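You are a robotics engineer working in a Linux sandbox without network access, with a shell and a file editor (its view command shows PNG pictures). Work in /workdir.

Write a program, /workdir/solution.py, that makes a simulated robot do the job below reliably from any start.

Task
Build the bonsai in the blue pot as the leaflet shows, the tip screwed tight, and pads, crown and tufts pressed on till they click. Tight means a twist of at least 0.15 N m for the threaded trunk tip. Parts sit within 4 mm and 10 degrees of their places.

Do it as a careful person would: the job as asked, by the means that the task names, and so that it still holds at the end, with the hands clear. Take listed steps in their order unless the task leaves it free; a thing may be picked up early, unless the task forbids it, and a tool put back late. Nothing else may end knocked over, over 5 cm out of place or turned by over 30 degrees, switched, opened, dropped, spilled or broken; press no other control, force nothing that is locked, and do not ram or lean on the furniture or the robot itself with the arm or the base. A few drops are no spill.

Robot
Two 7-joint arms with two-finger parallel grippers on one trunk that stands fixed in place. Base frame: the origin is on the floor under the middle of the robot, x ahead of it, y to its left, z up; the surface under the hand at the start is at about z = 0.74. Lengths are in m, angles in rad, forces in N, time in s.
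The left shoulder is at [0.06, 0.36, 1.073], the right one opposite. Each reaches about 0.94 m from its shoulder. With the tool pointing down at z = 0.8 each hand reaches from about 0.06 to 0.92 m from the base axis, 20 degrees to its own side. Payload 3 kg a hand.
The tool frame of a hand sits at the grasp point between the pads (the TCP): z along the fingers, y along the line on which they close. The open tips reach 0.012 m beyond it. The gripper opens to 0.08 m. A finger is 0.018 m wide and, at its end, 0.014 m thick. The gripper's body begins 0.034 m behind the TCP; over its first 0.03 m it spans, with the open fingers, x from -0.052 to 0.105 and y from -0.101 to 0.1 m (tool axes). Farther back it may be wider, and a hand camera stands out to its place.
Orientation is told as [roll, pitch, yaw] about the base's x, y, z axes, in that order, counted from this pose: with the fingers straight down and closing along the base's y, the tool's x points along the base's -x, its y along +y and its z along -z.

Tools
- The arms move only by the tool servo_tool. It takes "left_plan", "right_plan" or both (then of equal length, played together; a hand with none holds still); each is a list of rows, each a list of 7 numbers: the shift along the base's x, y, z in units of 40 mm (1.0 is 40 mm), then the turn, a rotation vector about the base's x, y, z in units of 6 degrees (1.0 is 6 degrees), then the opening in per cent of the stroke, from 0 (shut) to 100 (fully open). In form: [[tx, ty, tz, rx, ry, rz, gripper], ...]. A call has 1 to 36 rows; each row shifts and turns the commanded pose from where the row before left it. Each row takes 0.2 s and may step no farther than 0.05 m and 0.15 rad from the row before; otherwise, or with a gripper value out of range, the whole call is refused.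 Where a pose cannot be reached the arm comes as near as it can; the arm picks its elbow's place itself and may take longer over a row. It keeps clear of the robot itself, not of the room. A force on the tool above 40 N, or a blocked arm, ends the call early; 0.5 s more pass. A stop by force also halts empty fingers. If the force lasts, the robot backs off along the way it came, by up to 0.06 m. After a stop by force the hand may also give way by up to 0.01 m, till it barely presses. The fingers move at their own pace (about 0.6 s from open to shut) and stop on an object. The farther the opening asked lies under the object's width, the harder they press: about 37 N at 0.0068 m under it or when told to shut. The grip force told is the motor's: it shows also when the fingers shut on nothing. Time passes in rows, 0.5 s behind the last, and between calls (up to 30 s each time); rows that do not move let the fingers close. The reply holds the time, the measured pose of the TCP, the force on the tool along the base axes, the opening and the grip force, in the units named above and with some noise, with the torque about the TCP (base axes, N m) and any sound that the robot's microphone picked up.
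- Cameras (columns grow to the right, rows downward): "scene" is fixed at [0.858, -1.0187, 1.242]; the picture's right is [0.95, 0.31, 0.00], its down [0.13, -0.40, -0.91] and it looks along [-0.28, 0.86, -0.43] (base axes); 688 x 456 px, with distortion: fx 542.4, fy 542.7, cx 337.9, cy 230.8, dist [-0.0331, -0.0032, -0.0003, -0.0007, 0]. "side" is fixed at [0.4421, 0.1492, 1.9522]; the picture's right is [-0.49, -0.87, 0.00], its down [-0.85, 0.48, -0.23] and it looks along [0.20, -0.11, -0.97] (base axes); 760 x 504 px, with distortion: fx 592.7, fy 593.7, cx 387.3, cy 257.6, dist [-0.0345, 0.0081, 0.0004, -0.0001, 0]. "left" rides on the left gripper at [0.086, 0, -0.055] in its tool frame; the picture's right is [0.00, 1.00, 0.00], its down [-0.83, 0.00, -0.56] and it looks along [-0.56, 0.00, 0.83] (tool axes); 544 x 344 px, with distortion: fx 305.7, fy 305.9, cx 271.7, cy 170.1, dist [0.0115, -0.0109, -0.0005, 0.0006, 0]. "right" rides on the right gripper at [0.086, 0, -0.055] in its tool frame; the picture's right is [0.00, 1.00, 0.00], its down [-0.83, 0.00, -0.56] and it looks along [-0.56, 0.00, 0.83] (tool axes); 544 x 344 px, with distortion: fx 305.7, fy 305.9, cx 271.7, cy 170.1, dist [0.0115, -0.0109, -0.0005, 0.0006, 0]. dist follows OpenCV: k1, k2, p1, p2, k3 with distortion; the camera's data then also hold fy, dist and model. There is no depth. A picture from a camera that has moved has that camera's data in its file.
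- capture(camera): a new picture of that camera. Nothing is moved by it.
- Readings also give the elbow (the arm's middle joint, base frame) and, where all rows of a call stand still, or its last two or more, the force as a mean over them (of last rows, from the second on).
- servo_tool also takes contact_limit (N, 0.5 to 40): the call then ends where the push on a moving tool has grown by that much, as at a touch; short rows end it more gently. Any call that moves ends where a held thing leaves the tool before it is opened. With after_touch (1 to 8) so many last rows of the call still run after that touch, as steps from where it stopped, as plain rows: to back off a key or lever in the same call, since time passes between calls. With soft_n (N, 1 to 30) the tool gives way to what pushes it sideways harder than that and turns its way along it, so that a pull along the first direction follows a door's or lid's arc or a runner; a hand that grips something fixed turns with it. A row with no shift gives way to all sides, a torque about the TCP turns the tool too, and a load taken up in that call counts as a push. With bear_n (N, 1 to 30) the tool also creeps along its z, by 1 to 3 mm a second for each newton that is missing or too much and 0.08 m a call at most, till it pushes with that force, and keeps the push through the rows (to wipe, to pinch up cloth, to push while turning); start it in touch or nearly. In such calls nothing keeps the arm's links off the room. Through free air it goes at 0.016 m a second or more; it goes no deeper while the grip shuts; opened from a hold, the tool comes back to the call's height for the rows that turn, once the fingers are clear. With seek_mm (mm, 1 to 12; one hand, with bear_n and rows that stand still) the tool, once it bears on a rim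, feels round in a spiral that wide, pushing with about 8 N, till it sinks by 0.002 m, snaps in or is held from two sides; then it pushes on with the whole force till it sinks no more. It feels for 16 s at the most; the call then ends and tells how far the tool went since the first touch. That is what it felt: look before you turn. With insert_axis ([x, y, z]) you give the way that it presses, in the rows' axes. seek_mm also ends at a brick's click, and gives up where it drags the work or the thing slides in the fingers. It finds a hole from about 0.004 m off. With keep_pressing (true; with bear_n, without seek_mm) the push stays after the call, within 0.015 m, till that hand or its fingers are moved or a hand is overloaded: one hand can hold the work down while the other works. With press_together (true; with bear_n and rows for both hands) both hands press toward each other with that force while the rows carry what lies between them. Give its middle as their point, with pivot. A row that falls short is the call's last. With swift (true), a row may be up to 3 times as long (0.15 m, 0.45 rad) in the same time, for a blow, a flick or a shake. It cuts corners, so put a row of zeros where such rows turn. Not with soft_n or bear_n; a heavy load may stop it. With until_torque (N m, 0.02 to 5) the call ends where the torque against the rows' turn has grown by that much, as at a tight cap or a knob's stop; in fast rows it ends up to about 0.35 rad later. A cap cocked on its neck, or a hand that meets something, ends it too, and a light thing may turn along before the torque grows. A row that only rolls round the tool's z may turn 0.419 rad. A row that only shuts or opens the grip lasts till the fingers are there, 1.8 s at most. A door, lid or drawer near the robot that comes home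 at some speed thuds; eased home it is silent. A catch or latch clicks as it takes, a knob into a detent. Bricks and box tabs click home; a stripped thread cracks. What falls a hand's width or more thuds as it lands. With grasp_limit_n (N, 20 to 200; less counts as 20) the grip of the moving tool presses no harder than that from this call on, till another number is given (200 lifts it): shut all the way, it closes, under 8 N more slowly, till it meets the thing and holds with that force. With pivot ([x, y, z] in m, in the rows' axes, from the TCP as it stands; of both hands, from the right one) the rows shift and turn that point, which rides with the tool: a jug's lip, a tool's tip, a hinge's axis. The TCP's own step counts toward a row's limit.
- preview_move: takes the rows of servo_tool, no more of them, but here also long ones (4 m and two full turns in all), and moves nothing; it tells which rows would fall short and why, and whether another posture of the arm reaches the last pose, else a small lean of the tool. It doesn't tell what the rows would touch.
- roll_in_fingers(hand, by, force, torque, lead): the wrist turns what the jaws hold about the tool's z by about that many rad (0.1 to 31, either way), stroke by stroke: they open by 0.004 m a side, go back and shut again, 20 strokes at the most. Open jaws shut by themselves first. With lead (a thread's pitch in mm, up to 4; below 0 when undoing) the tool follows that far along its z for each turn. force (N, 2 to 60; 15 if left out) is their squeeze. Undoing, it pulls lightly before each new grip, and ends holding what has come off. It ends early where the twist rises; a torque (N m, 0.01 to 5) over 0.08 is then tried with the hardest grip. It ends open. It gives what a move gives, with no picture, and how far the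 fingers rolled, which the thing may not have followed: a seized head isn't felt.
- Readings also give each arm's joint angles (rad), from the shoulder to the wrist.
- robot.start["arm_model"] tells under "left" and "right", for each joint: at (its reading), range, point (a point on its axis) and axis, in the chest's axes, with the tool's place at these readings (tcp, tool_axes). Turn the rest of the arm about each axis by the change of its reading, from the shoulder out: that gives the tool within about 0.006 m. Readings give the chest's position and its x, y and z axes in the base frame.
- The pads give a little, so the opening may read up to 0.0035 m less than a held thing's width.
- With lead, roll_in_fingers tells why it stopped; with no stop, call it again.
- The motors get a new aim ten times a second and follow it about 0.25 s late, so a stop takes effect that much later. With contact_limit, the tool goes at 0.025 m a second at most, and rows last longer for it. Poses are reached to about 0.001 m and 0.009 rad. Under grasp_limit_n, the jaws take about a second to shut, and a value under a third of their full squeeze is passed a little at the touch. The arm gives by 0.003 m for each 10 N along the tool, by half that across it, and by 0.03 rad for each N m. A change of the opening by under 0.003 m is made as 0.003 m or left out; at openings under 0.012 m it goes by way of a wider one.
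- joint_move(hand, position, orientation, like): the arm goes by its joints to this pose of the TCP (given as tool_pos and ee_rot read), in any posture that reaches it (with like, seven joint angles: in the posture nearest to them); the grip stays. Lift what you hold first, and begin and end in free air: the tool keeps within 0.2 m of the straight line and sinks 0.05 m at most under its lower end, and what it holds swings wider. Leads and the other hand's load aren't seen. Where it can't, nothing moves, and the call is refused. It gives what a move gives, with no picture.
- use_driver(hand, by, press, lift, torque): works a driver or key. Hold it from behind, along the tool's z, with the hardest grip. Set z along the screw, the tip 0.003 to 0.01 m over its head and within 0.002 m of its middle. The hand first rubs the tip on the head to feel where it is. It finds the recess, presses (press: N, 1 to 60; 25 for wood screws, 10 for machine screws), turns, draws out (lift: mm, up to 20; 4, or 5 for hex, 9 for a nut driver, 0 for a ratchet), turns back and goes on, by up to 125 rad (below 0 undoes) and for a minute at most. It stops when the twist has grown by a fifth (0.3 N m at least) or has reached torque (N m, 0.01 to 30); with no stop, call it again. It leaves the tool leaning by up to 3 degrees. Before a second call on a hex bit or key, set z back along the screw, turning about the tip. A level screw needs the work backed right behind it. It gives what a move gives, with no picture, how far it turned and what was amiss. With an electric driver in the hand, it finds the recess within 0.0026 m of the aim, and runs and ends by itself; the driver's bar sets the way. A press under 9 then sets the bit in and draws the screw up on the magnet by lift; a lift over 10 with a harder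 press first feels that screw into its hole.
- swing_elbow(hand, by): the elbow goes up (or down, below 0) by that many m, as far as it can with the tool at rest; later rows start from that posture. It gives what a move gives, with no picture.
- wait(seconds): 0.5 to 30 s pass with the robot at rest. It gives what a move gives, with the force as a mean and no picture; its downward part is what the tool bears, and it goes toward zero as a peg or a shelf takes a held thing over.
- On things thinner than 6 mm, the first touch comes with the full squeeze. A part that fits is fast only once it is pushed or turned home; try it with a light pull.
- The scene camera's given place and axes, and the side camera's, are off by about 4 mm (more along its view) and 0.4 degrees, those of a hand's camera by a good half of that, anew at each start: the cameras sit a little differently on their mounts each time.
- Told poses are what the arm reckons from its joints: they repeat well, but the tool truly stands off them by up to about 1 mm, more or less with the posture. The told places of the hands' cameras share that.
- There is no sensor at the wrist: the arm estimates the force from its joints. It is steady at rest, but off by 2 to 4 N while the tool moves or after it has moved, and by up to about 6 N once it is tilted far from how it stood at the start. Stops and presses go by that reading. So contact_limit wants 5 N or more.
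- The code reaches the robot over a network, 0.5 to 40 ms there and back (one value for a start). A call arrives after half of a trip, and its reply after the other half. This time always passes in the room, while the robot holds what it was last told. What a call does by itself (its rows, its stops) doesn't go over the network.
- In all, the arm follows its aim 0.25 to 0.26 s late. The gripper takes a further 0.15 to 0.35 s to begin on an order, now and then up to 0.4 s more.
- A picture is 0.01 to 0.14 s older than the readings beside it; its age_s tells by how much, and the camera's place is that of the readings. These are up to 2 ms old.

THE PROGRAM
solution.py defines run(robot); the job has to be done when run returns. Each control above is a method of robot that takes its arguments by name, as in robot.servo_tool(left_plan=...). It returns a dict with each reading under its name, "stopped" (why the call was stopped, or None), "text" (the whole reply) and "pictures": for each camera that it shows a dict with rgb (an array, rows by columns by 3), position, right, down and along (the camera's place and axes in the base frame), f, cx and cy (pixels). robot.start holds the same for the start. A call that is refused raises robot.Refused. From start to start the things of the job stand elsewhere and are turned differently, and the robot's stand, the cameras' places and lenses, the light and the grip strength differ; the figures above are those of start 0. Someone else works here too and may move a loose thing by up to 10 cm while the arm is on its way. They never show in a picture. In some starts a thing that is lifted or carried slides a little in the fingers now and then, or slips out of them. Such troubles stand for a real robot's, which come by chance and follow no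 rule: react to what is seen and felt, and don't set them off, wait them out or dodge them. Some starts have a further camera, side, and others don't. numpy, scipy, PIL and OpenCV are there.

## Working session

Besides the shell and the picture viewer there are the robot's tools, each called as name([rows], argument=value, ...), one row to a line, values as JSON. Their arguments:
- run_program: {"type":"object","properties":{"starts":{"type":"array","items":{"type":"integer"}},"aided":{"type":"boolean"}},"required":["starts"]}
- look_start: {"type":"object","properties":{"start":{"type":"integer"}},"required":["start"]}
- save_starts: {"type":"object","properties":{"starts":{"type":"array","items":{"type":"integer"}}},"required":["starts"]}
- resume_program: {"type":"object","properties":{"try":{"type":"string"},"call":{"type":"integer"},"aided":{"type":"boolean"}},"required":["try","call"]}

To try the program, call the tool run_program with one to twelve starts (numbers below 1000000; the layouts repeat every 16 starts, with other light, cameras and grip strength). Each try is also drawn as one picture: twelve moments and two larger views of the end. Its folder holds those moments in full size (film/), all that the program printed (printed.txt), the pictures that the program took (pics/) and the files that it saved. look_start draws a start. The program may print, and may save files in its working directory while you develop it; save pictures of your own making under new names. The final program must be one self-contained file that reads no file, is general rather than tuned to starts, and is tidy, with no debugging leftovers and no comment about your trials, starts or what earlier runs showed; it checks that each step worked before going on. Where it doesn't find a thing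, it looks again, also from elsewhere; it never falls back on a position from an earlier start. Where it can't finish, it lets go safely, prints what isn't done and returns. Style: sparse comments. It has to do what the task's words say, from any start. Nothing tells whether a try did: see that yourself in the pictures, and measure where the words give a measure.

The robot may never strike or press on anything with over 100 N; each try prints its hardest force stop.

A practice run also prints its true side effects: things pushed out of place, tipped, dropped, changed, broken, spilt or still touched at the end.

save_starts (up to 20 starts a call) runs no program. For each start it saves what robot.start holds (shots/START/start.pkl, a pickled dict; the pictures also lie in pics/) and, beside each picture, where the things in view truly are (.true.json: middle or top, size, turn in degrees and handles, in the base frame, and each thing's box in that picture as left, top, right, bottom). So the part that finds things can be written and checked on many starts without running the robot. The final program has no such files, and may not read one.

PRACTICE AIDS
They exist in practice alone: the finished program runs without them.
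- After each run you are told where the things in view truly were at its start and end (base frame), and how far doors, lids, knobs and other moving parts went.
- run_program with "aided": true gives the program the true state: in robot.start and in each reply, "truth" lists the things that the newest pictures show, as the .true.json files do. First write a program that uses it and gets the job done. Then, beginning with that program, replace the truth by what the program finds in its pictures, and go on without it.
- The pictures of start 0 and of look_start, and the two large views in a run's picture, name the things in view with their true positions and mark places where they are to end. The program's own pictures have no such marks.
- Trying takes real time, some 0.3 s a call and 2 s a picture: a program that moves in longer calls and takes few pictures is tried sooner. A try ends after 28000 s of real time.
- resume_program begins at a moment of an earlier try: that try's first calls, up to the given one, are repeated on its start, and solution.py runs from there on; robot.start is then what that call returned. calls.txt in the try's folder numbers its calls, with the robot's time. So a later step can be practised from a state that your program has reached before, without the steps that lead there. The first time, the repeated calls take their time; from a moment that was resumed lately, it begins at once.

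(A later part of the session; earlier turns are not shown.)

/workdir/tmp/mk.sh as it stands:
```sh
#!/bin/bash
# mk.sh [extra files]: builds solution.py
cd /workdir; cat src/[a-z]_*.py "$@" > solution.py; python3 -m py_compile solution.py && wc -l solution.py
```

```bash
cd /workdir; grep -v -E "^\[[0-9|c]*\]    (part|held|pot|built) " runs/046_start103/log.txt | cut -c1-420 | head -90
```

```text
[724|11|c397]     elbow 3 right [-0.03, 0.35, 0.52, 1.95, -0.0, 0.84, -1.27] [-0.03, 0.34, 0.52, 1.95, -0.0, 0.84, -1.27]
[739|11|c406]     elbow 3 right [-0.2, -0.86, -0.2, 2.77, -0.16, 1.22, -0.27] [-0.2, -0.86, -0.2, 2.77, -0.16, 1.23, -0.27]
[772|18|c418]     elbow 2 left [0.17, -0.96, -0.51, 2.75, -0.43, 1.31, -0.02] [-0.29, -0.85, -0.11, 2.77, -0.09, 1.22, -0.33]
[787|18|c424]     elbow 3 right [0.95, 0.39, -0.63, 2.23, 0.41, 1.23, 0.02] [0.76, 0.35, -0.44, 2.24, 0.34, 1.21, 0.08]
[791|18|c427] inspect crown [ 403.8 -200.5  771.1] z[-0.03, -0.0, -1.0] h175.2 False True 23
[791|20|c427] perched tuft [13, 14, 15, 16, 17, 18, 19, 20] [713.5 157.5 809.2] z[-0.0, 0.0, 1.0] h-0.0 0.00 n54
[791|20|c427] pot [591.4  15.  740.3] z[0.0, 0.0, 1.0] h-88.8 mounts [array([ 0.8, -0.2, -2.7,  2.2,  1.8, -2.5,  0.5]), array([ 2. , -0.4, -0.6,  0.4,  0.5, -3.2, -0.3])]
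[791|20|c427] loose 19 [('crown', 404, -201, 178), ('pad', 498, -344, 180), ('pad', 395, -393, 0), ('pad', 585, -198, 0), ('pad', 748, -183, 0), ('pad', 725, -415, 0), ('pad', 779, -282, 0), ('pad', 505, -418, 0), ('pad', 383, 22, 0), ('tuft', 385, -55, 0), ('red', 636, 378, 9), ('yellow', 453, 490, 9), ('blue', 535, 550, 9), ('white', 619, 541, 3), ('orange', 686, 221, 93), ('tip', 717, 111, 101), ('medium rock', 44
[791|20|c427] >> move_aside ('crown', array([ 403.8, -200.5]))
[791|356|c427] plan crown right cost 1.74 lean -151 w 58 at [0.  0.  2.5] drop 0 from [ 404.8 -200.4  762.2] z[-0.5, -0.06, -0.86] h7.3 to [839.1 -57.9 785. ] z[0.49, 0.84, -0.24] h60.0
[841|356|c439]   took crown w 0.0552 grip 24.7
[870|358|c449]     elbow 3 right [0.04, -0.92, -0.4, 2.76, -0.33, 1.27, -0.11] [-0.22, -0.86, -0.18, 2.77, -0.14, 1.22, -0.29]
[948|374|c493] inspect crown [864.5  -6.5 772.4] z[0.0, 0.0, -1.0] h-180.0 False True 45
[948|376|c493] perched tuft [38, 39, 40, 41, 42, 43, 44, 45] [ 724.1 -117.2  820.5] z[-0.48, -0.88, 0.0] h-114.6 0.18 n55
[948|376|c493] pot [591.1  15.1 740.3] z[0.0, 0.0, 1.0] h-88.8 mounts [array([ 0.8, -0.2, -2.7,  2.2,  1.8, -2.5,  0.5]), array([ 2. , -0.4, -0.6,  0.4,  0.5, -3.2, -0.3])]
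[948|376|c493] loose 19 [('crown', 864, -7, 180), ('pad', 497, -344, 180), ('pad', 725, -418, 0), ('pad', 395, -393, 0), ('pad', 778, -283, 0), ('pad', 505, -418, 0), ('pad', 748, -183, 0), ('pad', 585, -198, 0), ('pad', 383, 22, 0), ('tuft', 385, -55, 0), ('red', 635, 378, 10), ('yellow', 452, 490, 9), ('blue', 535, 551, 9), ('white', 619, 541, 2), ('orange', 686, 222, 94), ('tip', 717, 112, 102), ('medium rock', 44
[948|376|c493] >> move_aside ('crown', array([864.5,  -6.5]))
[948|403|c493] plan crown right cost 2.57 lean 125 w 58 at [4. 0. 8.] drop 0 from [858.9 -13.4 762.7] z[0.52, 0.63, -0.57] h50.8 to [ 643.5 -313.9  792.6] z[0.38, 0.66, -0.64] h-120.0
[985|403|c496]     elbow 2 left [0.18, -0.96, -0.52, 2.75, -0.43, 1.31, -0.02] [-0.29, -0.85, -0.12, 2.77, -0.09, 1.22, -0.34]
[1002|403|c507]   took crown w 0.055 grip 24.9
[1014|405|c511]     elbow 3 right [-1.16, 0.9, 1.14, 2.3, 0.43, 0.14, -1.79] [-0.43, 0.45, 0.4, 2.18, 1.41, 0.61, -2.38]
[1028|405|c518]     elbow 2 right [-0.8, -0.9, 0.34, 2.77, 0.27, 1.25, -0.67] [-0.54, -0.85, 0.11, 2.77, 0.08, 1.22, -0.49]
[1077|415|c550]     elbow 3 right [-0.08, 0.35, 0.58, 1.96, -0.03, 0.83, -1.25] [-0.07, 0.35, 0.58, 1.96, -0.03, 0.83, -1.25]
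[1091|415|c559]     elbow 3 right [-0.22, -0.86, -0.18, 2.78, -0.14, 1.22, -0.29] [-0.22, -0.86, -0.18, 2.77, -0.14, 1.22, -0.29]
[1124|421|c571]     elbow 2 left [0.19, -0.97, -0.52, 2.75, -0.44, 1.31, -0.02] [-0.28, -0.85, -0.13, 2.77, -0.1, 1.22, -0.34]
[1138|422|c577]     elbow 3 right [0.62, 0.5, -0.35, 2.03, 2.6, -0.07, 0.9] [0.62, 0.5, -0.35, 2.03, 2.6, -0.07, 0.9]
[1144|422|c581] inspect crown [ 662.5 -271.3  772. ] z[0.0, -0.05, -1.0] h177.8 False True 70
[1144|424|c581] perched tuft [60, 61, 62, 63, 64, 65, 66, 67] [713.6 152.5 809.2] z[0.0, -0.0, 1.0] h-0.0 0.00 n54
[1144|424|c581] pot [591.3  15.  740.3] z[0.0, 0.0, 1.0] h-88.8 mounts [array([ 0.8, -0.2, -2.7,  2.2,  1.8, -2.5,  0.5]), array([ 2. , -0.4, -0.6,  0.4,  0.5, -3.2, -0.3])]
[1144|424|c581] loose 19 [('crown', 663, -271, 177), ('pad', 497, -344, 180), ('pad', 395, -393, 0), ('pad', 748, -183, 0), ('pad', 585, -198, 0), ('pad', 725, -418, 0), ('pad', 505, -418, 0), ('pad', 778, -283, 0), ('pad', 383, 22, 0), ('tuft', 385, -55, 0), ('red', 636, 378, 10), ('yellow', 453, 490, 9), ('blue', 535, 550, 10), ('white', 619, 541, 2), ('orange', 687, 221, 93), ('tip', 718, 111, 101), ('medium rock'
[1144|424|c581] >> move_aside ('crown', array([ 662.5, -271.3]))
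[1144|676|c581] plan crown right cost 1.99 lean -140 w 58 at [0.  0.  7.5] drop 0 from [ 661.7 -276.3  767. ] z[0.11, 0.6, -0.8] h-99.6 to [836.9 -61.7 772.5] z[0.45, 0.78, -0.42] h60.0
[1190|676|c591]   took crown w 0.055 grip 24.7
[1316|693|c650] inspect crown [857.2 -13.4 740.3] z[0.0, 0.0, 1.0] h0.0 True True 95
[1316|695|c650] perched tuft [85, 86, 87, 88, 89, 90, 91, 92] [ 708.4 -127.2  820.6] z[1.0, -0.05, 0.0] h-11.1 0.14 n56
[1316|695|c650] pot [591.2  15.  740.3] z[0.0, 0.0, 1.0] h-88.8 mounts [array([ 0.8, -0.2, -2.7,  2.2,  1.8, -2.5,  0.5]), array([ 2. , -0.4, -0.6,  0.4,  0.5, -3.2, -0.3])]
[1316|695|c650] loose 19 [('crown', 857, -13, 0), ('pad', 497, -345, 180), ('pad', 395, -393, 0), ('pad', 748, -183, 0), ('pad', 505, -418, 0), ('pad', 585, -198, 0), ('pad', 383, 22, 0), ('pad', 778, -283, 0), ('pad', 725, -415, 0), ('tuft', 385, -55, 0), ('red', 636, 378, 10), ('yellow', 453, 490, 10), ('blue', 535, 551, 10), ('white', 619, 541, 2), ('orange', 686, 221, 93), ('tip', 717, 111, 102), ('medium rock', 
[1316|695|c650] >> move_aside ('pad', array([ 497. , -344.6]))
[1316|818|c650] plan pad right cost 1.92 lean -151 w 52 at [0. 0. 5.] drop 0 from [ 498.7 -346.3  759.4] z[-0.33, 0.36, -0.88] h-47.3 to [ 431.9 -233.3  782.3] z[0.49, -0.84, -0.24] h-60.0
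[1357|818|c654]     elbow 2 right [-1.02, 0.37, 0.92, 2.35, 0.06, 0.95, -2.43] [-0.5, 0.24, 0.42, 2.34, 0.29, 0.98, -2.61]
[1367|818|c664]   took pad w 0.0492 grip 25.3
[1400|819|c683]     elbow 3 left [0.04, 0.44, 0.49, 1.47, -0.08, 1.52, 0.53] [0.04, 0.43, 0.49, 1.47, -0.07, 1.51, 0.53]
[1439|827|c705]     elbow 3 right [-0.06, 0.35, 0.56, 1.95, -0.02, 0.84, -1.27] [-0.06, 0.35, 0.56, 1.95, -0.02, 0.84, -1.27]
[1453|827|c713]     elbow 2 right [-0.21, -0.86, -0.19, 2.78, -0.15, 1.22, -0.28] [-0.21, -0.86, -0.18, 2.77, -0.15, 1.22, -0.28]
[1500|833|c732]     elbow 3 right [0.56, 0.43, -0.42, 2.12, 0.25, 1.25, -0.04] [0.56, 0.43, -0.42, 2.12, 0.25, 1.25, -0.04]
[1500|833|c733] inspect pad [ 453.4 -281.9  762.5] z[-0.01, 0.03, -1.0] h-179.7 False True 120
[1500|835|c733] perched tuft [110, 111, 112, 113, 114, 115, 116, 117] [709.2 112.7 774.2] z[-0.0, 0.0, 1.0] h-0.0 0.00 n40
[1500|835|c733] pot [591.3  15.2 740.3] z[0.0, 0.0, 1.0] h-88.8 mounts [array([ 0.8, -0.2, -2.7,  2.2,  1.8, -2.5,  0.5]), array([ 2. , -0.4, -0.6,  0.4,  0.5, -3.2, -0.3])]
[1500|835|c733] loose 19 [('crown', 858, -13, 180), ('pad', 453, -282, 178), ('pad', 725, -418, 0), ('pad', 505, -418, 0), ('pad', 778, -283, 0), ('pad', 395, -393, 0), ('pad', 585, -198, 0), ('pad', 748, -183, 0), ('pad', 383, 22, 0), ('tuft', 388, -55, 0), ('red', 636, 379, 9), ('yellow', 453, 491, 8), ('blue', 535, 552, 9), ('white', 620, 541, 3), ('orange', 686, 221, 94), ('tip', 717, 112, 102), ('medium rock', 4
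[1500|835|c733] >> move_aside ('crown', array([858.3, -13. ]))
[1500|865|c733] plan crown right cost 2.11 lean -145 w 58 at [0.  0.  2.5] drop 0 from [857.3 -14.1 763.4] z[0.39, 0.42, -0.82] h-132.4 to [ 616.6 -327.8  785.2] z[0.47, 0.81, -0.34] h60.0
[1545|865|c743]   took crown w 0.0547 grip 24.6
[1578|867|c761]     elbow 3 left [0.06, 0.42, 0.46, 1.48, -0.06, 1.51, 0.52] [0.06, 0.42, 0.46, 1.48, -0.06, 1.51, 0.52]
[1630|875|c790]     elbow 3 right [-0.09, -0.88, -0.29, 2.77, -0.23, 1.24, -0.2] [-0.19, -0.86, -0.21, 2.77, -0.17, 1.23, -0.27]
[1674|881|c807]     elbow 3 right [0.62, 0.43, -0.39, 2.14, 2.72, -0.02, 0.72] [0.62, 0.44, -0.39, 2.13, 2.72, -0.02, 0.72]
[1681|881|c812]     elbow 3 right [0.55, 0.44, -0.34, 2.11, -0.06, 0.62, 1.68] [0.55, 0.44, -0.34, 2.11, -0.06, 0.62, 1.68]
[1681|882|c813] inspect crown [ 635.4 -295.7  771.7] z[0.02, -0.06, -1.0] h-176.4 False True 145
[1698|882|c820] inspect pad [ 453.3 -281.7  761.8] z[-0.02, 0.03, -1.0] h-178.5 False True 148
[1698|884|c820] perched tuft [135, 136, 137, 138, 139, 140, 141, 142] [713.3 152.6 809.2] z[-0.0, 0.0, 1.0] h0.0 0.00 n60
[1698|884|c820] pot [591.1  15.1 740.3] z[0.0, 0.0, 1.0] h-88.8 mounts [array([ 0.8, -0.2, -2.7,  2.2,  1.8, -2.5,  0.5]), array([ 2. , -0.4, -0.6,  0.4,  0.5, -3.2, -0.3])]
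[1698|884|c820] loose 19 [('crown', 635, -296, 177), ('pad', 453, -282, 178), ('pad', 395, -393, 0), ('pad', 725, -418, 0), ('pad', 778, -283, 0), ('pad', 505, -418, 0), ('pad', 748, -183, 0), ('pad', 585, -198, 0), ('pad', 383, 22, 0), ('tuft', 385, -55, 0), ('red', 635, 379, 10), ('yellow', 452, 490, 10), ('blue', 534, 551, 9), ('white', 618, 541, 2), ('orange', 686, 221, 93), ('tip', 717, 111, 102), ('medium rock'
[1698|884|c820] >> move_aside ('crown', array([ 635.4, -295.7]))
[1698|1112|c820] plan crown right cost 1.82 lean -140 w 58 at [0. 0. 5.] drop 0 from [ 636.3 -299.2  764.7] z[-0.13, 0.58, -0.8] h-77.1 to [838.  -59.7 771.5] z[0.45, 0.78, -0.42] h60.0
[1734|1112|c824]     elbow 3 right [-0.42, 0.51, 0.4, 1.98, 0.53, 0.95, -2.22] [-0.42, 0.51, 0.4, 1.98, 0.53, 0.95, -2.21]
[1736|1112|c827]   REPLAN crown w 0.0667 grip 0.0
[1736|1112|c827] >> move_aside ('crown', array([ 635.4, -295.3]))
[1736|1369|c827] plan crown right cost 1.99 lean -140 w 58 at [0.  0.  7.5] drop 0 from [ 632.9 -299.6  767.9] z[0.29, 0.54, -0.79] h-119.7 to [836.9 -61.7 772.5] z[0.45, 0.78, -0.42] h60.0
[1770|1369|c831]     elbow 3 right [-0.46, 0.38, 0.52, 2.24, 1.06, 0.44, -2.01] [-0.46, 0.38, 0.52, 2.24, 1.05, 0.45, -2.01]
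[1781|1369|c841]   took crown w 0.0545 grip 24.8
[1832|1371|c872]     elbow 3 right [0.02, 0.44, 0.52, 1.47, -0.09, 1.52, 0.54] [0.02, 0.44, 0.52, 1.47, -0.09, 1.52, 0.53]
[1855|1379|c881]     elbow 3 right [-0.17, 0.38, 0.68, 1.95, -0.09, 0.84, -1.22] [0.01, 0.34, 0.49, 1.95, 0.01, 0.84, -1.28]
[1889|1385|c897] inspect crown [869.8  -6.  772.3] z[0.0, 0.0, -1.0] h180.0 False True 172
[1900|1385|c900]     elbow 2 left [0.19, -0.97, -0.52, 2.75, -0.44, 1.31, -0.01] [-0.28, -0.85, -0.12, 2.77, -0.1, 1.22, -0.33]
[1915|1386|c906] inspect pad [ 453.6 -281.8  761.9] z[-0.01, 0.04, -1.0] h179.1 False True 175
[1915|1387|c906] perched tuft [165, 166, 167, 168, 169, 170, 171, 172] [713.3 152.6 809.2] z[-0.0, 0.0, 1.0] h-0.0 0.00 n58
[1915|1387|c906] pot [591.1  15.  740.3] z[0.0, 0.0, 1.0] h-88.8 mounts [array([ 0.8, -0.2, -2.7,  2.2,  1.8, -2.5,  0.5]), array([ 2. , -0.4, -0.6,  0.4,  0.5, -3.2, -0.3])]
[1915|1387|c906] loose 19 [('crown', 870, -6, 180), ('pad', 454, -282, 178), ('pad', 725, -418, 0), ('pad', 778, -283, 0), ('pad', 505, -418, 0), ('pad', 748, -183, 0), ('pad', 395, -393, 0), ('pad', 585, -198, 0), ('pad', 383, 22, 0), ('tuft', 388, -55, 0), ('red', 636, 378, 9), ('yellow', 452, 491, 8), ('blue', 535, 551, 9), ('white', 619, 541, 3), ('orange', 686, 221, 93), ('tip', 717, 111, 101), ('medium rock', 4
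```

View /workdir/runs/046_start103/film.png

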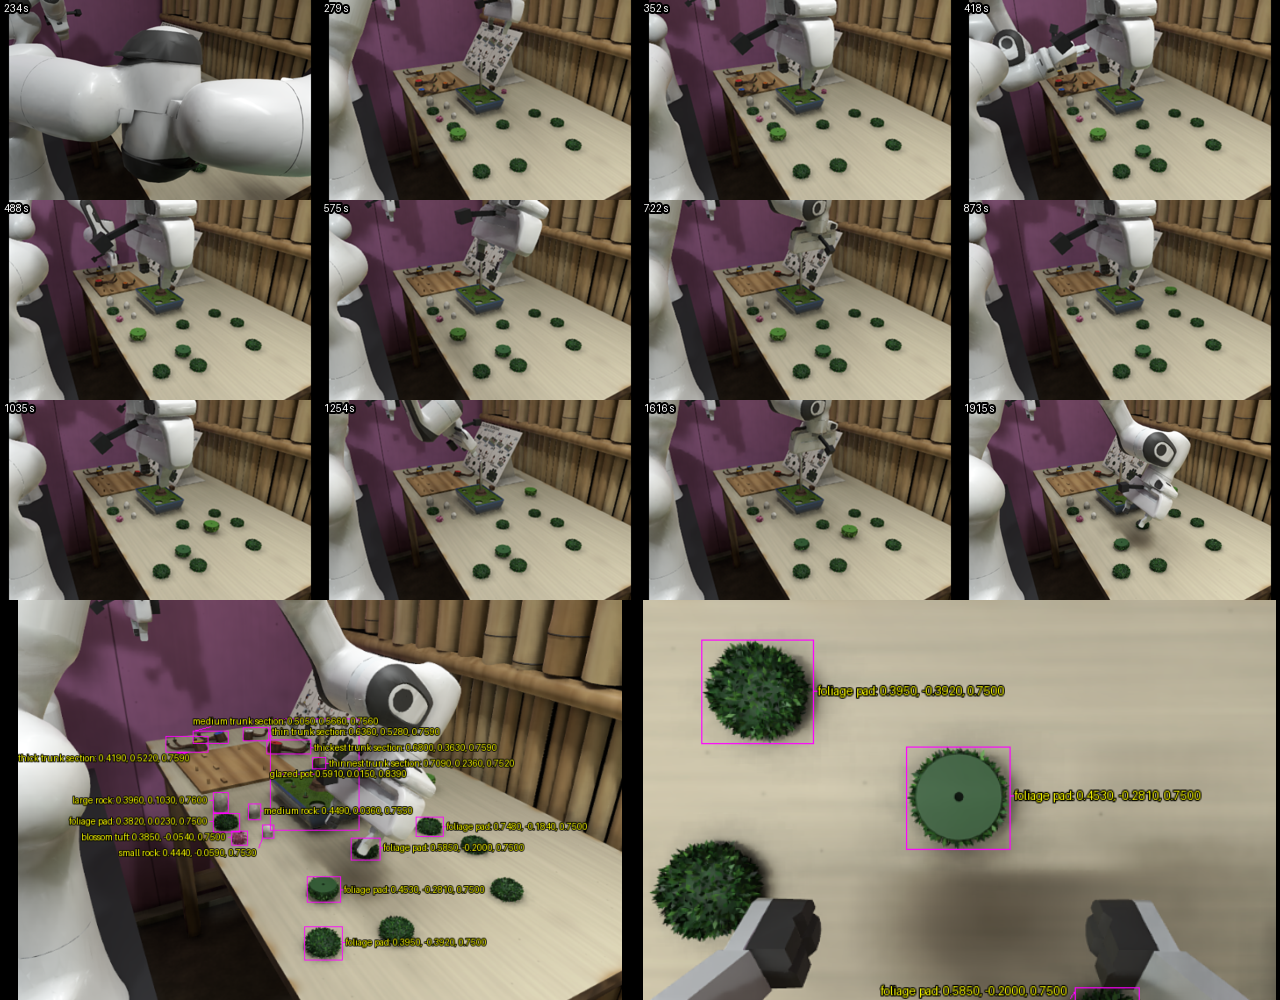

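```bash
cd /workdir; cp -r src src_bak8; bash tmp/mk.sh tmp/dev.py
```

```text
2441 solution.py
```

run_program(starts=[114,115,116,117,118,119,120,121,122,123,124,125])

```text
start 114: the program ran to its end; ended at 1208 s after 672 calls; force stops 0; side effects: none; picture: runs/047_start114/film.png
truly, at the start (base frame, m): glazed pot middle [0.698, -0.032, 0.839], turned -92.0 degrees; large rock middle [0.538, -0.022, 0.76], turned -117.0 degrees; medium rock middle [0.685, -0.384, 0.755], turned 52.0 degrees; small rock middle [0.652, -0.178, 0.753], turned -96.0 degrees; thickest trunk section middle [0.565, 0.248, 0.768], turned -178.0 degrees; thick trunk section middle [0.547, 0.37, 0.763], turned 162.0 degrees; medium trunk section middle [0.551, 0.156, 0.768], turned -91.0 degrees; thin trunk section middle [0.691, 0.421, 0.759], turned 166.0 degrees; thinnest trunk section middle [0.809, 0.194, 0.759], turned 125.0 degrees; blossom tuft middle [0.725, -0.25, 0.75], turned 101.0 degrees; blossom tuft middle [0.462, 0.26, 0.75], turned -176.0 degrees; foliage pad middle [0.829, -0.3, 0.75], turned -15.0 degrees; foliage pad middle [0.62, -0.301, 0.75], turned -10.0 degrees; foliage pad middle [0.78, -0.39, 0.75], turned 99.0 degrees; foliage pad middle [0.501, -0.102, 0.75], turned 80.0 degrees; foliage pad middle [0.576, -0.109, 0.75], turned -10.0 degrees
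truly, at the end (base frame, m): glazed pot middle [0.699, -0.033, 0.839], turned -92.0 degrees; large rock middle [0.661, -0.099, 0.797], turned 136.0 degrees; medium rock middle [0.724, -0.107, 0.792], turned -19.0 degrees; small rock middle [0.664, 0.041, 0.79], turned 136.0 degrees; thickest trunk section middle [0.719, 0.019, 0.817], turned -92.0 degrees; thick trunk section middle [0.719, -0.069, 0.843], turned -92.0 degrees; medium trunk section middle [0.746, -0.025, 0.869], turned -92.0 degrees; thin trunk section middle [0.718, -0.003, 0.895], turned -92.0 degrees; thinnest trunk section middle [0.712, -0.046, 0.921], turned -93.0 degrees; blossom tuft middle [0.658, -0.055, 0.796], turned 71.0 degrees; blossom tuft middle [0.66, 0.005, 0.796], turned 125.0 degrees; foliage pad middle [0.788, -0.055, 0.888], turned 85.0 degrees; foliage pad middle [0.745, -0.112, 0.862], turned -30.0 degrees; foliage pad middle [0.709, 0.031, 0.914], turned -141.0 degrees; foliage pad middle [0.692, 0.079, 0.836], turned 170.0 degrees; foliage pad middle [0.75, 0.061, 0.836], turned -110.0 degrees
crown on the tip: the crown slipped out
The bonsai is built.

start 115: the program ran to its end; ended at 1176 s after 614 calls; force stops 0; side effects: none; picture: runs/047_start115/film.png
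truly, at the start (base frame, m): glazed pot middle [0.695, 0.02, 0.839], turned -90.0 degrees; large rock middle [0.525, 0.0, 0.76], turned -59.0 degrees; medium rock middle [0.873, -0.017, 0.755], turned 90.0 degrees; small rock middle [0.813, -0.119, 0.753], turned -165.0 degrees; thickest trunk section middle [0.591, 0.277, 0.766], turned 19.0 degrees; thick trunk section middle [0.683, 0.53, 0.755], turned -11.0 degrees; medium trunk section middle [0.484, 0.104, 0.756], turned 102.0 degrees; thin trunk section middle [0.789, 0.277, 0.759], turned 161.0 degrees; thinnest trunk section middle [0.701, 0.175, 0.768], turned -14.0 degrees; blossom tuft middle [0.469, -0.082, 0.75], turned 69.0 degrees; blossom tuft middle [0.576, 0.08, 0.75], turned -85.0 degrees; foliage pad middle [0.504, -0.42, 0.75], turned -44.0 degrees; foliage pad middle [0.501, -0.3, 0.75], turned 81.0 degrees; foliage pad middle [0.629, -0.32, 0.75], turned 78.0 degrees; foliage pad middle [0.685, -0.197, 0.75], turned -66.0 degrees; foliage pad middle [0.816, -0.023, 0.75], turned -178.0 degrees
truly, at the end (base frame, m): glazed pot middle [0.662, 0.016, 0.839], turned -112.0 degrees; large rock middle [0.606, -0.034, 0.797], turned 162.0 degrees; medium rock middle [0.659, -0.064, 0.792], turned 109.0 degrees; small rock middle [0.656, 0.096, 0.79], turned -36.0 degrees; thickest trunk section middle [0.699, 0.058, 0.817], turned -112.0 degrees; thick trunk section middle [0.67, -0.025, 0.843], turned -111.0 degrees; medium trunk section middle [0.709, 0.009, 0.869], turned -111.0 degrees; thin trunk section middle [0.689, 0.038, 0.895], turned -111.0 degrees; thinnest trunk section middle [0.671, 0.0, 0.921], turned -111.0 degrees; blossom tuft middle [0.638, 0.064, 0.796], turned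 177.0 degrees; blossom tuft middle [0.616, 0.009, 0.796], turned -26.0 degrees; foliage pad middle [0.653, -0.028, 0.94], turned -94.0 degrees; foliage pad middle [0.739, -0.033, 0.888], turned 69.0 degrees; foliage pad middle [0.681, -0.075, 0.862], turned 16.0 degrees; foliage pad middle [0.742, 0.087, 0.836], turned -138.0 degrees; foliage pad middle [0.622, -0.072, 0.862], turned 62.0 degrees
The bonsai is built.

start 116: the program ran to its end; ended at 1447 s after 741 calls; force stops 0; side effects: none; picture: runs/047_start116/film.png
truly, at the start (base frame, m): glazed pot middle [0.745, 0.07, 0.839], turned -90.0 degrees; large rock middle [0.597, 0.145, 0.76], turned -84.0 degrees; medium rock middle [0.55, 0.09, 0.755], turned 71.0 degrees; small rock middle [0.639, -0.031, 0.753], turned -148.0 degrees; thickest trunk section middle [0.615, 0.348, 0.768], turned -178.0 degrees; thick trunk section middle [0.578, 0.54, 0.755], turned -3.0 degrees; medium trunk section middle [0.649, 0.233, 0.764], turned 179.0 degrees; thin trunk section middle [0.843, 0.405, 0.759], turned 83.0 degrees; thinnest trunk section middle [0.736, 0.533, 0.759], turned -144.0 degrees; blossom tuft middle [0.524, 0.167, 0.75], turned -66.0 degrees; blossom tuft middle [0.6, 0.029, 0.75], turned -100.0 degrees; foliage pad middle [0.539, -0.14, 0.75], turned 178.0 degrees; foliage pad middle [0.555, -0.054, 0.75], turned 125.0 degrees; foliage pad middle [0.667, -0.338, 0.75], turned -67.0 degrees; foliage pad middle [0.914, -0.229, 0.75], turned -69.0 degrees; foliage pad middle [0.835, -0.11, 0.75], turned -94.0 degrees
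truly, at the end (base frame, m): glazed pot middle [0.71, 0.091, 0.839], turned -110.0 degrees; large rock middle [0.654, 0.041, 0.797], turned 125.0 degrees; medium rock middle [0.71, 0.011, 0.792], turned 158.0 degrees; small rock middle [0.7, 0.171, 0.79], turned 90.0 degrees; thickest trunk section middle [0.746, 0.134, 0.817], turned -111.0 degrees; thick trunk section middle [0.718, 0.05, 0.843], turned -110.0 degrees; medium trunk section middle [0.756, 0.084, 0.869], turned -111.0 degrees; thin trunk section middle [0.737, 0.113, 0.895], turned -111.0 degrees; thinnest trunk section middle [0.718, 0.075, 0.921], turned -111.0 degrees; blossom tuft middle [0.664, 0.083, 0.796], turned -56.0 degrees; blossom tuft middle [0.685, 0.139, 0.796], turned 141.0 degrees; foliage pad middle [0.73, 0.001, 0.862], turned 138.0 degrees; foliage pad middle [0.789, 0.163, 0.836], turned -25.0 degrees; foliage pad middle [0.74, 0.148, 0.914], turned 112.0 degrees; foliage pad middle [0.787, 0.042, 0.888], turned -19.0 degrees; foliage pad middle [0.671, 0.003, 0.862], turned -84.0 degrees
The bonsai is built.

start 117: the program ran to its end; ended at 1178 s after 629 calls; force stops 0; side effects: none; picture: runs/047_start117/film.png
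truly, at the start (base frame, m): glazed pot middle [0.663, -0.081, 0.839], turned -171.0 degrees; large rock middle [0.485, -0.114, 0.76], turned -110.0 degrees; medium rock middle [0.553, 0.073, 0.755], turned -115.0 degrees; small rock middle [0.411, -0.298, 0.753], turned 115.0 degrees; thickest trunk section middle [0.454, 0.267, 0.768], turned -176.0 degrees; thick trunk section middle [0.476, 0.41, 0.763], turned -160.0 degrees; medium trunk section middle [0.444, 0.174, 0.768], turned -89.0 degrees; thin trunk section middle [0.704, 0.231, 0.759], turned 109.0 degrees; thinnest trunk section middle [0.6, 0.191, 0.768], turned -105.0 degrees; blossom tuft middle [0.347, 0.046, 0.75], turned 97.0 degrees; blossom tuft middle [0.432, -0.054, 0.75], turned -45.0 degrees; foliage pad middle [0.389, -0.145, 0.75], turned -26.0 degrees; foliage pad middle [0.638, -0.376, 0.75], turned 14.0 degrees; foliage pad middle [0.411, -0.411, 0.75], turned 124.0 degrees; foliage pad middle [0.699, -0.25, 0.75], turned -5.0 degrees; foliage pad middle [0.604, -0.296, 0.75], turned 153.0 degrees
truly, at the end (base frame, m): glazed pot middle [0.663, -0.081, 0.839], turned -171.0 degrees; large rock middle [0.59, -0.057, 0.797], turned 45.0 degrees; medium rock middle [0.594, -0.119, 0.792], turned -76.0 degrees; small rock middle [0.729, -0.035, 0.79], turned -114.0 degrees; thickest trunk section middle [0.718, -0.092, 0.817], turned -171.0 degrees; thick trunk section middle [0.63, -0.108, 0.843], turned -171.0 degrees; medium trunk section middle [0.679, -0.125, 0.869], turned -171.0 degrees; thin trunk section middle [0.695, -0.093, 0.895], turned -171.0 degrees; thinnest trunk section middle [0.653, -0.097, 0.921], turned -171.0 degrees; blossom tuft middle [0.692, -0.036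, 0.796], turned 147.0 degrees; blossom tuft middle [0.633, -0.045, 0.796], turned 115.0 degrees; foliage pad middle [0.593, -0.143, 0.862], turned -145.0 degrees; foliage pad middle [0.714, -0.16, 0.888], turned -56.0 degrees; foliage pad middle [0.727, -0.078, 0.914], turned 34.0 degrees; foliage pad middle [0.765, -0.114, 0.836], turned 106.0 degrees; foliage pad middle [0.658, -0.173, 0.888], turned 133.0 degrees
pad on the red section: the pot is not where it was
The bonsai is built.

start 118: the program ran to its end; ended at 1179 s after 628 calls; force stops 0; side effects: none; picture: runs/047_start118/film.png
truly, at the start (base frame, m): glazed pot middle [0.736, 0.109, 0.839], turned 110.0 degrees; large rock middle [0.583, 0.181, 0.76], turned -73.0 degrees; medium rock middle [0.497, 0.022, 0.755], turned 107.0 degrees; small rock middle [0.545, 0.093, 0.753], turned -73.0 degrees; thickest trunk section middle [0.565, 0.398, 0.768], turned -178.0 degrees; thick trunk section middle [0.564, 0.503, 0.768], turned -4.0 degrees; medium trunk section middle [0.551, 0.306, 0.768], turned -91.0 degrees; thin trunk section middle [0.768, 0.547, 0.759], turned 55.0 degrees; thinnest trunk section middle [0.809, 0.435, 0.759], turned -15.0 degrees; blossom tuft middle [0.52, 0.223, 0.75], turned 87.0 degrees; blossom tuft middle [0.456, 0.382, 0.75], turned -158.0 degrees; foliage pad middle [0.789, -0.124, 0.75], turned -119.0 degrees; foliage pad middle [0.593, -0.104, 0.75], turned -72.0 degrees; foliage pad middle [0.499, -0.348, 0.75], turned -53.0 degrees; foliage pad middle [0.669, -0.215, 0.75], turned 132.0 degrees; foliage pad middle [0.872, -0.224, 0.75], turned 98.0 degrees
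truly, at the end (base frame, m): glazed pot middle [0.698, 0.107, 0.839], turned 131.0 degrees; large rock middle [0.682, 0.178, 0.797], turned -128.0 degrees; medium rock middle [0.629, 0.144, 0.792], turned -178.0 degrees; small rock middle [0.773, 0.077, 0.79], turned 58.0 degrees; thickest trunk section middle [0.719, 0.054, 0.817], turned 131.0 degrees; thick trunk section middle [0.658, 0.119, 0.843], turned 132.0 degrees; medium trunk section middle [0.67, 0.069, 0.869], turned 132.0 degrees; thin trunk section middle [0.705, 0.073, 0.895], turned 132.0 degrees; thinnest trunk section middle [0.68, 0.107, 0.921], turned 131.0 degrees; blossom tuft middle [0.713, 0.151, 0.796], turned 98.0 degrees; blossom tuft middle [0.752, 0.106, 0.796], turned -167.0 degrees; foliage pad middle [0.639, 0.183, 0.862], turned 136.0 degrees; foliage pad middle [0.779, 0.028, 0.836], turned -92.0 degrees; foliage pad middle [0.664, 0.135, 0.94], turned -113.0 degrees; foliage pad middle [0.609, 0.132, 0.862], turned -28.0 degrees; foliage pad middle [0.66, 0.021, 0.888], turned -152.0 degrees
pad on the yellow section: the pad is not where it was
The bonsai is built.

start 119: the program ran to its end; ended at 1309 s after 689 calls; force stops 0; side effects: none; picture: runs/047_start119/film.png
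truly, at the start (base frame, m): glazed pot middle [0.591, 0.015, 0.839], turned -89.0 degrees; large rock middle [0.396, 0.103, 0.76], turned -67.0 degrees; medium rock middle [0.449, 0.036, 0.755], turned -103.0 degrees; small rock middle [0.444, -0.059, 0.753], turned -47.0 degrees; thickest trunk section middle [0.446, 0.329, 0.768], turned -176.0 degrees; thick trunk section middle [0.419, 0.521, 0.759], turned 131.0 degrees; medium trunk section middle [0.415, 0.209, 0.767], turned -94.0 degrees; thin trunk section middle [0.678, 0.39, 0.759], turned 104.0 degrees; thinnest trunk section middle [0.539, 0.241, 0.768], turned 7.0 degrees; blossom tuft middle [0.385, -0.054, 0.75], turned -159.0 degrees; blossom tuft middle [0.754, 0.061, 0.75], turned 133.0 degrees; foliage pad middle [0.382, 0.023, 0.75], turned -76.0 degrees; foliage pad middle [0.411, -0.137, 0.75], turned -92.0 degrees; foliage pad middle [0.585, -0.2, 0.75], turned 57.0 degrees; foliage pad middle [0.748, -0.184, 0.75], turned 63.0 degrees; foliage pad middle [0.395, -0.392, 0.75], turned -96.0 degrees
truly, at the end (base frame, m): glazed pot middle [0.592, 0.012, 0.839], turned -88.0 degrees; large rock middle [0.559, -0.054, 0.797], turned 40.0 degrees; medium rock middle [0.623, -0.06, 0.792], turned -17.0 degrees; small rock middle [0.554, 0.082, 0.79], turned -96.0 degrees; thickest trunk section middle [0.609, 0.066, 0.817], turned -88.0 degrees; thick trunk section middle [0.615, -0.022, 0.843], turned -88.0 degrees; medium trunk section middle [0.638, 0.024, 0.869], turned -87.0 degrees; thin trunk section middle [0.608, 0.043, 0.895], turned -87.0 degrees; thinnest trunk section middle [0.607, 0.001, 0.921], turned -88.0 degrees; blossom tuft middle [0.551, 0.047, 0.796], turned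 -108.0 degrees; blossom tuft middle [0.553, -0.013, 0.796], turned -37.0 degrees; foliage pad middle [0.636, 0.11, 0.836], turned 45.0 degrees; foliage pad middle [0.59, -0.084, 0.862], turned 137.0 degrees; foliage pad middle [0.578, 0.124, 0.836], turned 138.0 degrees; foliage pad middle [0.645, -0.063, 0.862], turned -27.0 degrees; foliage pad middle [0.602, -0.031, 0.94], turned -36.0 degrees
blue section: the blue slipped out
pad on the yellow section: the pad slipped out
The bonsai is built.

start 120: the program ran to its end; ended at 1164 s after 617 calls; force stops 0; side effects: none; picture: runs/047_start120/film.png
truly, at the start (base frame, m): glazed pot middle [0.591, -0.021, 0.839], turned -82.0 degrees; large rock middle [0.406, -0.022, 0.76], turned -90.0 degrees; medium rock middle [0.35, 0.11, 0.755], turned -67.0 degrees; small rock middle [0.775, -0.316, 0.753], turned 42.0 degrees; thickest trunk section middle [0.383, 0.336, 0.761], turned 146.0 degrees; thick trunk section middle [0.403, 0.527, 0.755], turned 119.0 degrees; medium trunk section middle [0.491, 0.195, 0.767], turned 62.0 degrees; thin trunk section middle [0.549, 0.401, 0.768], turned 116.0 degrees; thinnest trunk section middle [0.712, -0.021, 0.759], turned 96.0 degrees; blossom tuft middle [0.443, 0.098, 0.75], turned -75.0 degrees; blossom tuft middle [0.381, -0.11, 0.75], turned 72.0 degrees; foliage pad middle [0.47, -0.278, 0.75], turned -78.0 degrees; foliage pad middle [0.489, -0.453, 0.75], turned 149.0 degrees; foliage pad middle [0.407, -0.359, 0.75], turned 90.0 degrees; foliage pad middle [0.489, -0.204, 0.75], turned -93.0 degrees; foliage pad middle [0.448, -0.117, 0.75], turned -150.0 degrees
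truly, at the end (base frame, m): glazed pot middle [0.591, -0.022, 0.839], turned -82.0 degrees; large rock middle [0.566, -0.091, 0.797], turned -17.0 degrees; medium rock middle [0.629, -0.092, 0.792], turned -148.0 degrees; small rock middle [0.545, 0.045, 0.79], turned 80.0 degrees; thickest trunk section middle [0.603, 0.033, 0.817], turned -83.0 degrees; thick trunk section middle [0.617, -0.055, 0.843], turned -82.0 degrees; medium trunk section middle [0.635, -0.006, 0.869], turned -82.0 degrees; thin trunk section middle [0.604, 0.01, 0.895], turned -82.0 degrees; thinnest trunk section middle [0.606, -0.032, 0.921], turned -83.0 degrees; blossom tuft middle [0.554, -0.051, 0.796], turned -115.0 degrees; blossom tuft middle [0.546, 0.008, 0.796], turned 13.0 degrees; foliage pad middle [0.682, -0.028, 0.888], turned -18.0 degrees; foliage pad middle [0.604, -0.064, 0.94], turned -151.0 degrees; foliage pad middle [0.59, 0.042, 0.914], turned 130.0 degrees; foliage pad middle [0.598, -0.118, 0.862], turned 98.0 degrees; foliage pad middle [0.626, 0.079, 0.836], turned 130.0 degrees
The bonsai is built.

start 121: the program ran to its end; ended at 1140 s after 596 calls; force stops 0; side effects: none; picture: runs/047_start121/film.png
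truly, at the start (base frame, m): glazed pot middle [0.634, -0.08, 0.839], turned 169.0 degrees; large rock middle [0.478, 0.006, 0.76], turned -83.0 degrees; medium rock middle [0.722, 0.082, 0.755], turned 129.0 degrees; small rock middle [0.554, -0.37, 0.753], turned 130.0 degrees; thickest trunk section middle [0.515, 0.248, 0.768], turned -178.0 degrees; thick trunk section middle [0.501, 0.411, 0.76], turned 32.0 degrees; medium trunk section middle [0.574, 0.081, 0.756], turned 113.0 degrees; thin trunk section middle [0.695, 0.379, 0.77], turned -1.0 degrees; thinnest trunk section middle [0.696, 0.331, 0.77], turned -178.0 degrees; blossom tuft middle [0.408, -0.056, 0.75], turned -138.0 degrees; blossom tuft middle [0.441, 0.062, 0.75], turned -113.0 degrees; foliage pad middle [0.816, -0.308, 0.75], turned 173.0 degrees; foliage pad middle [0.44, -0.298, 0.75], turned -43.0 degrees; foliage pad middle [0.443, -0.516, 0.75], turned 14.0 degrees; foliage pad middle [0.729, -0.301, 0.75], turned 5.0 degrees; foliage pad middle [0.534, -0.303, 0.75], turned -85.0 degrees
truly, at the end (base frame, m): glazed pot middle [0.634, -0.081, 0.839], turned 169.0 degrees; large rock middle [0.573, -0.035, 0.797], turned 67.0 degrees; medium rock middle [0.556, -0.096, 0.792], turned 127.0 degrees; small rock middle [0.712, -0.059, 0.79], turned -105.0 degrees; thickest trunk section middle [0.683, -0.109, 0.817], turned 169.0 degrees; thick trunk section middle [0.595, -0.096, 0.843], turned 170.0 degrees; medium trunk section middle [0.635, -0.128, 0.869], turned 170.0 degrees; thin trunk section middle [0.661, -0.103, 0.895], turned 170.0 degrees; thinnest trunk section middle [0.619, -0.092, 0.921], turned 170.0 degrees; blossom tuft middle [0.618, -0.037, 0.796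], turned 33.0 degrees; blossom tuft middle [0.677, -0.048, 0.796], turned -33.0 degrees; foliage pad middle [0.6, -0.166, 0.888], turned -127.0 degrees; foliage pad middle [0.657, -0.172, 0.888], turned -103.0 degrees; foliage pad middle [0.589, -0.081, 0.94], turned 164.0 degrees; foliage pad middle [0.54, -0.058, 0.862], turned -16.0 degrees; foliage pad middle [0.548, -0.116, 0.862], turned -145.0 degrees
medium rock: the medium rock is not where it was
The bonsai is built.

start 122: the program ran to its end; ended at 1399 s after 727 calls; force stops 0; side effects: none; picture: runs/047_start122/film.png
truly, at the start (base frame, m): glazed pot middle [0.645, 0.02, 0.839], turned -90.0 degrees; large rock middle [0.523, -0.022, 0.76], turned -73.0 degrees; medium rock middle [0.485, 0.095, 0.755], turned 72.0 degrees; small rock middle [0.544, -0.223, 0.753], turned 80.0 degrees; thickest trunk section middle [0.493, 0.341, 0.764], turned 19.0 degrees; thick trunk section middle [0.51, 0.468, 0.759], turned -16.0 degrees; medium trunk section middle [0.479, 0.22, 0.768], turned -95.0 degrees; thin trunk section middle [0.654, 0.457, 0.768], turned -83.0 degrees; thinnest trunk section middle [0.772, 0.273, 0.759], turned -54.0 degrees; blossom tuft middle [0.427, -0.058, 0.75], turned 73.0 degrees; blossom tuft middle [0.537, 0.113, 0.75], turned -115.0 degrees; foliage pad middle [0.506, -0.133, 0.75], turned 13.0 degrees; foliage pad middle [0.496, -0.337, 0.75], turned 7.0 degrees; foliage pad middle [0.859, -0.205, 0.75], turned -45.0 degrees; foliage pad middle [0.462, -0.225, 0.75], turned -177.0 degrees; foliage pad middle [0.415, 0.025, 0.75], turned 62.0 degrees
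truly, at the end (base frame, m): glazed pot middle [0.625, -0.016, 0.839], turned -91.0 degrees; large rock middle [0.589, -0.08, 0.797], turned -19.0 degrees; medium rock middle [0.651, -0.09, 0.792], turned -41.0 degrees; small rock middle [0.59, 0.057, 0.79], turned 72.0 degrees; thickest trunk section middle [0.645, 0.037, 0.817], turned -91.0 degrees; thick trunk section middle [0.646, -0.052, 0.843], turned -91.0 degrees; medium trunk section middle [0.671, -0.007, 0.869], turned -91.0 degrees; thin trunk section middle [0.643, 0.014, 0.895], turned -91.0 degrees; thinnest trunk section middle [0.639, -0.029, 0.921], turned -92.0 degrees; blossom tuft middle [0.586, 0.021, 0.796], turned 132.0 degrees; blossom tuft middle [0.584, -0.039, 0.796], turned -176.0 degrees; foliage pad middle [0.675, 0.079, 0.836], turned -109.0 degrees; foliage pad middle [0.631, -0.06, 0.94], turned -170.0 degrees; foliage pad middle [0.711, 0.021, 0.888], turned 4.0 degrees; foliage pad middle [0.714, -0.036, 0.888], turned 18.0 degrees; foliage pad middle [0.617, -0.112, 0.862], turned 151.0 degrees
large rock: the large rock has turned in the fingers
small rock: the small rock is not where it was
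tip: the tip is not where it was
The bonsai is built.

start 123: the program ran to its end; ended at 1246 s after 604 calls; force stops 0; side effects: none; picture: runs/047_start123/film.png
truly, at the start (base frame, m): glazed pot middle [0.764, 0.073, 0.839], turned 11.0 degrees; large rock middle [0.549, 0.048, 0.76], turned -61.0 degrees; medium rock middle [0.725, -0.174, 0.755], turned -105.0 degrees; small rock middle [0.724, -0.113, 0.753], turned 88.0 degrees; thickest trunk section middle [0.563, 0.339, 0.768], turned -177.0 degrees; thick trunk section middle [0.576, 0.519, 0.759], turned 72.0 degrees; medium trunk section middle [0.724, 0.237, 0.765], turned 157.0 degrees; thin trunk section middle [0.784, 0.564, 0.759], turned -171.0 degrees; thinnest trunk section middle [0.818, 0.446, 0.759], turned 30.0 degrees; blossom tuft middle [0.566, 0.127, 0.75], turned -85.0 degrees; blossom tuft middle [0.76, -0.064, 0.75], turned -147.0 degrees; foliage pad middle [0.567, -0.064, 0.75], turned 15.0 degrees; foliage pad middle [0.685, -0.291, 0.75], turned -153.0 degrees; foliage pad middle [0.534, -0.386, 0.75], turned -22.0 degrees; foliage pad middle [0.844, -0.282, 0.75], turned -21.0 degrees; foliage pad middle [0.498, -0.143, 0.75], turned -98.0 degrees
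truly, at the end (base frame, m): glazed pot middle [0.72, 0.072, 0.839], turned 11.0 degrees; large rock middle [0.79, 0.052, 0.797], turned 72.0 degrees; medium rock middle [0.788, 0.113, 0.792], turned -167.0 degrees; small rock middle [0.656, 0.024, 0.79], turned 78.0 degrees; thickest trunk section middle [0.664, 0.081, 0.817], turned 11.0 degrees; thick trunk section middle [0.75, 0.101, 0.843], turned 11.0 degrees; medium trunk section middle [0.701, 0.116, 0.869], turned 12.0 degrees; thin trunk section middle [0.687, 0.084, 0.895], turned 11.0 degrees; thinnest trunk section middle [0.729, 0.089, 0.921], turned 11.0 degrees; blossom tuft middle [0.692, 0.026, 0.796], turned -14.0 degrees; blossom tuft middle [0.751, 0.038, 0.796], turned -77.0 degrees; foliage pad middle [0.616, 0.101, 0.836], turned 5.0 degrees; foliage pad middle [0.719, 0.165, 0.888], turned -73.0 degrees; foliage pad middle [0.761, 0.089, 0.94], turned -51.0 degrees; foliage pad middle [0.664, 0.148, 0.888], turned 28.0 degrees; foliage pad middle [0.815, 0.085, 0.862], turned -28.0 degrees
The bonsai is built.

start 124: the program ran to its end; ended at 1113 s after 573 calls; force stops 0; side effects: none; picture: runs/047_start124/film.png
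truly, at the start (base frame, m): glazed pot middle [0.751, -0.043, 0.839], turned 23.0 degrees; large rock middle [0.556, 0.017, 0.76], turned -102.0 degrees; medium rock middle [0.529, -0.211, 0.755], turned 98.0 degrees; small rock middle [0.708, -0.397, 0.753], turned 111.0 degrees; thickest trunk section middle [0.496, 0.38, 0.762], turned -167.0 degrees; thick trunk section middle [0.724, 0.445, 0.755], turned 25.0 degrees; medium trunk section middle [0.555, 0.098, 0.756], turned 91.0 degrees; thin trunk section middle [0.692, 0.153, 0.768], turned 81.0 degrees; thinnest trunk section middle [0.748, 0.186, 0.768], turned 78.0 degrees; blossom tuft middle [0.566, -0.294, 0.75], turned 30.0 degrees; blossom tuft middle [0.445, 0.259, 0.75], turned -149.0 degrees; foliage pad middle [0.538, -0.086, 0.75], turned -74.0 degrees; foliage pad middle [0.786, -0.25, 0.75], turned -108.0 degrees; foliage pad middle [0.487, -0.509, 0.75], turned -25.0 degrees; foliage pad middle [0.577, -0.481, 0.75], turned -24.0 degrees; foliage pad middle [0.552, -0.405, 0.75], turned -176.0 degrees
truly, at the end (base frame, m): glazed pot middle [0.71, -0.041, 0.839], turned 43.0 degrees; large rock middle [0.783, -0.022, 0.797], turned -97.0 degrees; medium rock middle [0.747, 0.029, 0.792], turned -144.0 degrees; small rock middle [0.681, -0.116, 0.79], turned 102.0 degrees; thickest trunk section middle [0.658, -0.063, 0.817], turned 43.0 degrees; thick trunk section middle [0.721, -0.001, 0.843], turned 42.0 degrees; medium trunk section middle [0.671, -0.014, 0.869], turned 44.0 degrees; thin trunk section middle [0.676, -0.049, 0.895], turned 42.0 degrees; thinnest trunk section middle [0.709, -0.023, 0.921], turned 41.0 degrees; blossom tuft middle [0.755, -0.055, 0.796],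 turned -131.0 degrees; blossom tuft middle [0.71, -0.095, 0.796], turned 100.0 degrees; foliage pad middle [0.634, -0.125, 0.836], turned 66.0 degrees; foliage pad middle [0.785, 0.018, 0.862], turned -98.0 degrees; foliage pad middle [0.737, -0.007, 0.94], turned 75.0 degrees; foliage pad middle [0.657, -0.079, 0.914], turned 176.0 degrees; foliage pad middle [0.662, 0.037, 0.888], turned 74.0 degrees
The bonsai is built.

start 125: the program ran to its end; ended at 1223 s after 646 calls; force stops 0; side effects: none; picture: runs/047_start125/film.png
truly, at the start (base frame, m): glazed pot middle [0.729, 0.074, 0.839], turned 178.0 degrees; large rock middle [0.59, -0.093, 0.76], turned -54.0 degrees; medium rock middle [0.746, -0.037, 0.755], turned -94.0 degrees; small rock middle [0.684, -0.061, 0.753], turned -123.0 degrees; thickest trunk section middle [0.552, 0.295, 0.768], turned -178.0 degrees; thick trunk section middle [0.536, 0.476, 0.755], turned -169.0 degrees; medium trunk section middle [0.514, 0.19, 0.767], turned -99.0 degrees; thin trunk section middle [0.8, 0.219, 0.759], turned -4.0 degrees; thinnest trunk section middle [0.776, 0.344, 0.759], turned -174.0 degrees; blossom tuft middle [0.481, -0.117, 0.75], turned -61.0 degrees; blossom tuft middle [0.701, -0.12, 0.75], turned -54.0 degrees; foliage pad middle [0.505, -0.304, 0.75], turned 52.0 degrees; foliage pad middle [0.556, -0.223, 0.75], turned 2.0 degrees; foliage pad middle [0.809, -0.44, 0.75], turned -71.0 degrees; foliage pad middle [0.545, 0.037, 0.75], turned 68.0 degrees; foliage pad middle [0.835, -0.31, 0.75], turned 19.0 degrees
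truly, at the end (base frame, m): glazed pot middle [0.651, 0.073, 0.839], turned -160.0 degrees; large rock middle [0.577, 0.084, 0.797], turned -10.0 degrees; medium rock middle [0.59, 0.021, 0.792], turned -179.0 degrees; small rock middle [0.706, 0.131, 0.79], turned 179.0 degrees; thickest trunk section middle [0.707, 0.073, 0.817], turned -160.0 degrees; thick trunk section middle [0.625, 0.041, 0.843], turned -160.0 degrees; medium trunk section middle [0.676, 0.033, 0.869], turned -160.0 degrees; thin trunk section middle [0.685, 0.067, 0.895], turned -160.0 degrees; thinnest trunk section middle [0.644, 0.056, 0.921], turned -161.0 degrees; blossom tuft middle [0.671, 0.123, 0.796], turned 3.0 degrees; blossom tuft middle [0.615, 0.103, 0.796], turned -103.0 degrees; foliage pad middle [0.594, 0.001, 0.862], turned 54.0 degrees; foliage pad middle [0.753, 0.12, 0.836], turned 54.0 degrees; foliage pad middle [0.612, 0.052, 0.94], turned 127.0 degrees; foliage pad middle [0.757, 0.06, 0.836], turned 127.0 degrees; foliage pad middle [0.664, -0.017, 0.888], turned -80.0 degrees
pad on the orange section: the pad slipped out
The bonsai is built.
```

```bash
cd /workdir; cat tmp/sum.sh; bash tmp/sum.sh 047 2>&1 | cut -c1-220 | head -80; ls runs/047_start114/film | head -20
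```

```text
#!/bin/bash
# sum.sh run-number: one line per try + troubles
for d in /workdir/runs/$1_*; do echo "$(basename $d): $(tail -1 $d/calls.txt | cut -d' ' -f1-3) | $(grep -h '^!!!' $d/log.txt | cut -c5-70 | uniq -c | sed 's/^ *1 //; s/^ *//' | tr '\n' ';')"; done
047_start114: 672 1207.8 s | crown on the tip: the crown slipped out;The bonsai is built.;
047_start115: 614 1176.3 s | The bonsai is built.;
047_start116: 741 1446.7 s | The bonsai is built.;
047_start117: 629 1178.2 s | pad on the red section: the pot is not where it was;The bonsai is built.;
047_start118: 628 1179.0 s | pad on the yellow section: the pad is not where it was;The bonsai is built.;
047_start119: 689 1309.2 s | blue section: the blue slipped out;pad on the yellow section: the pad slipped out;The bonsai is built.;
047_start120: 617 1163.8 s | The bonsai is built.;
047_start121: 596 1139.7 s | medium rock: the medium rock is not where it was;The bonsai is built.;
047_start122: 727 1399.0 s | large rock: the large rock has turned in the fingers;small rock: the small rock is not where it was;tip: the tip is not where it was;The bonsai is built.;
047_start123: 604 1245.5 s | The bonsai is built.;
047_start124: 573 1112.6 s | The bonsai is built.;
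047_start125: 646 1222.7 s | pad on the orange section: the pad slipped out;The bonsai is built.;
00_0s.png
01_29s.png
02_75s.png
03_128s.png
04_196s.png
05_250s.png
06_370s.png
07_464s.png
08_644s.png
09_854s.png
10_1110s.png
11_1208s.png
```

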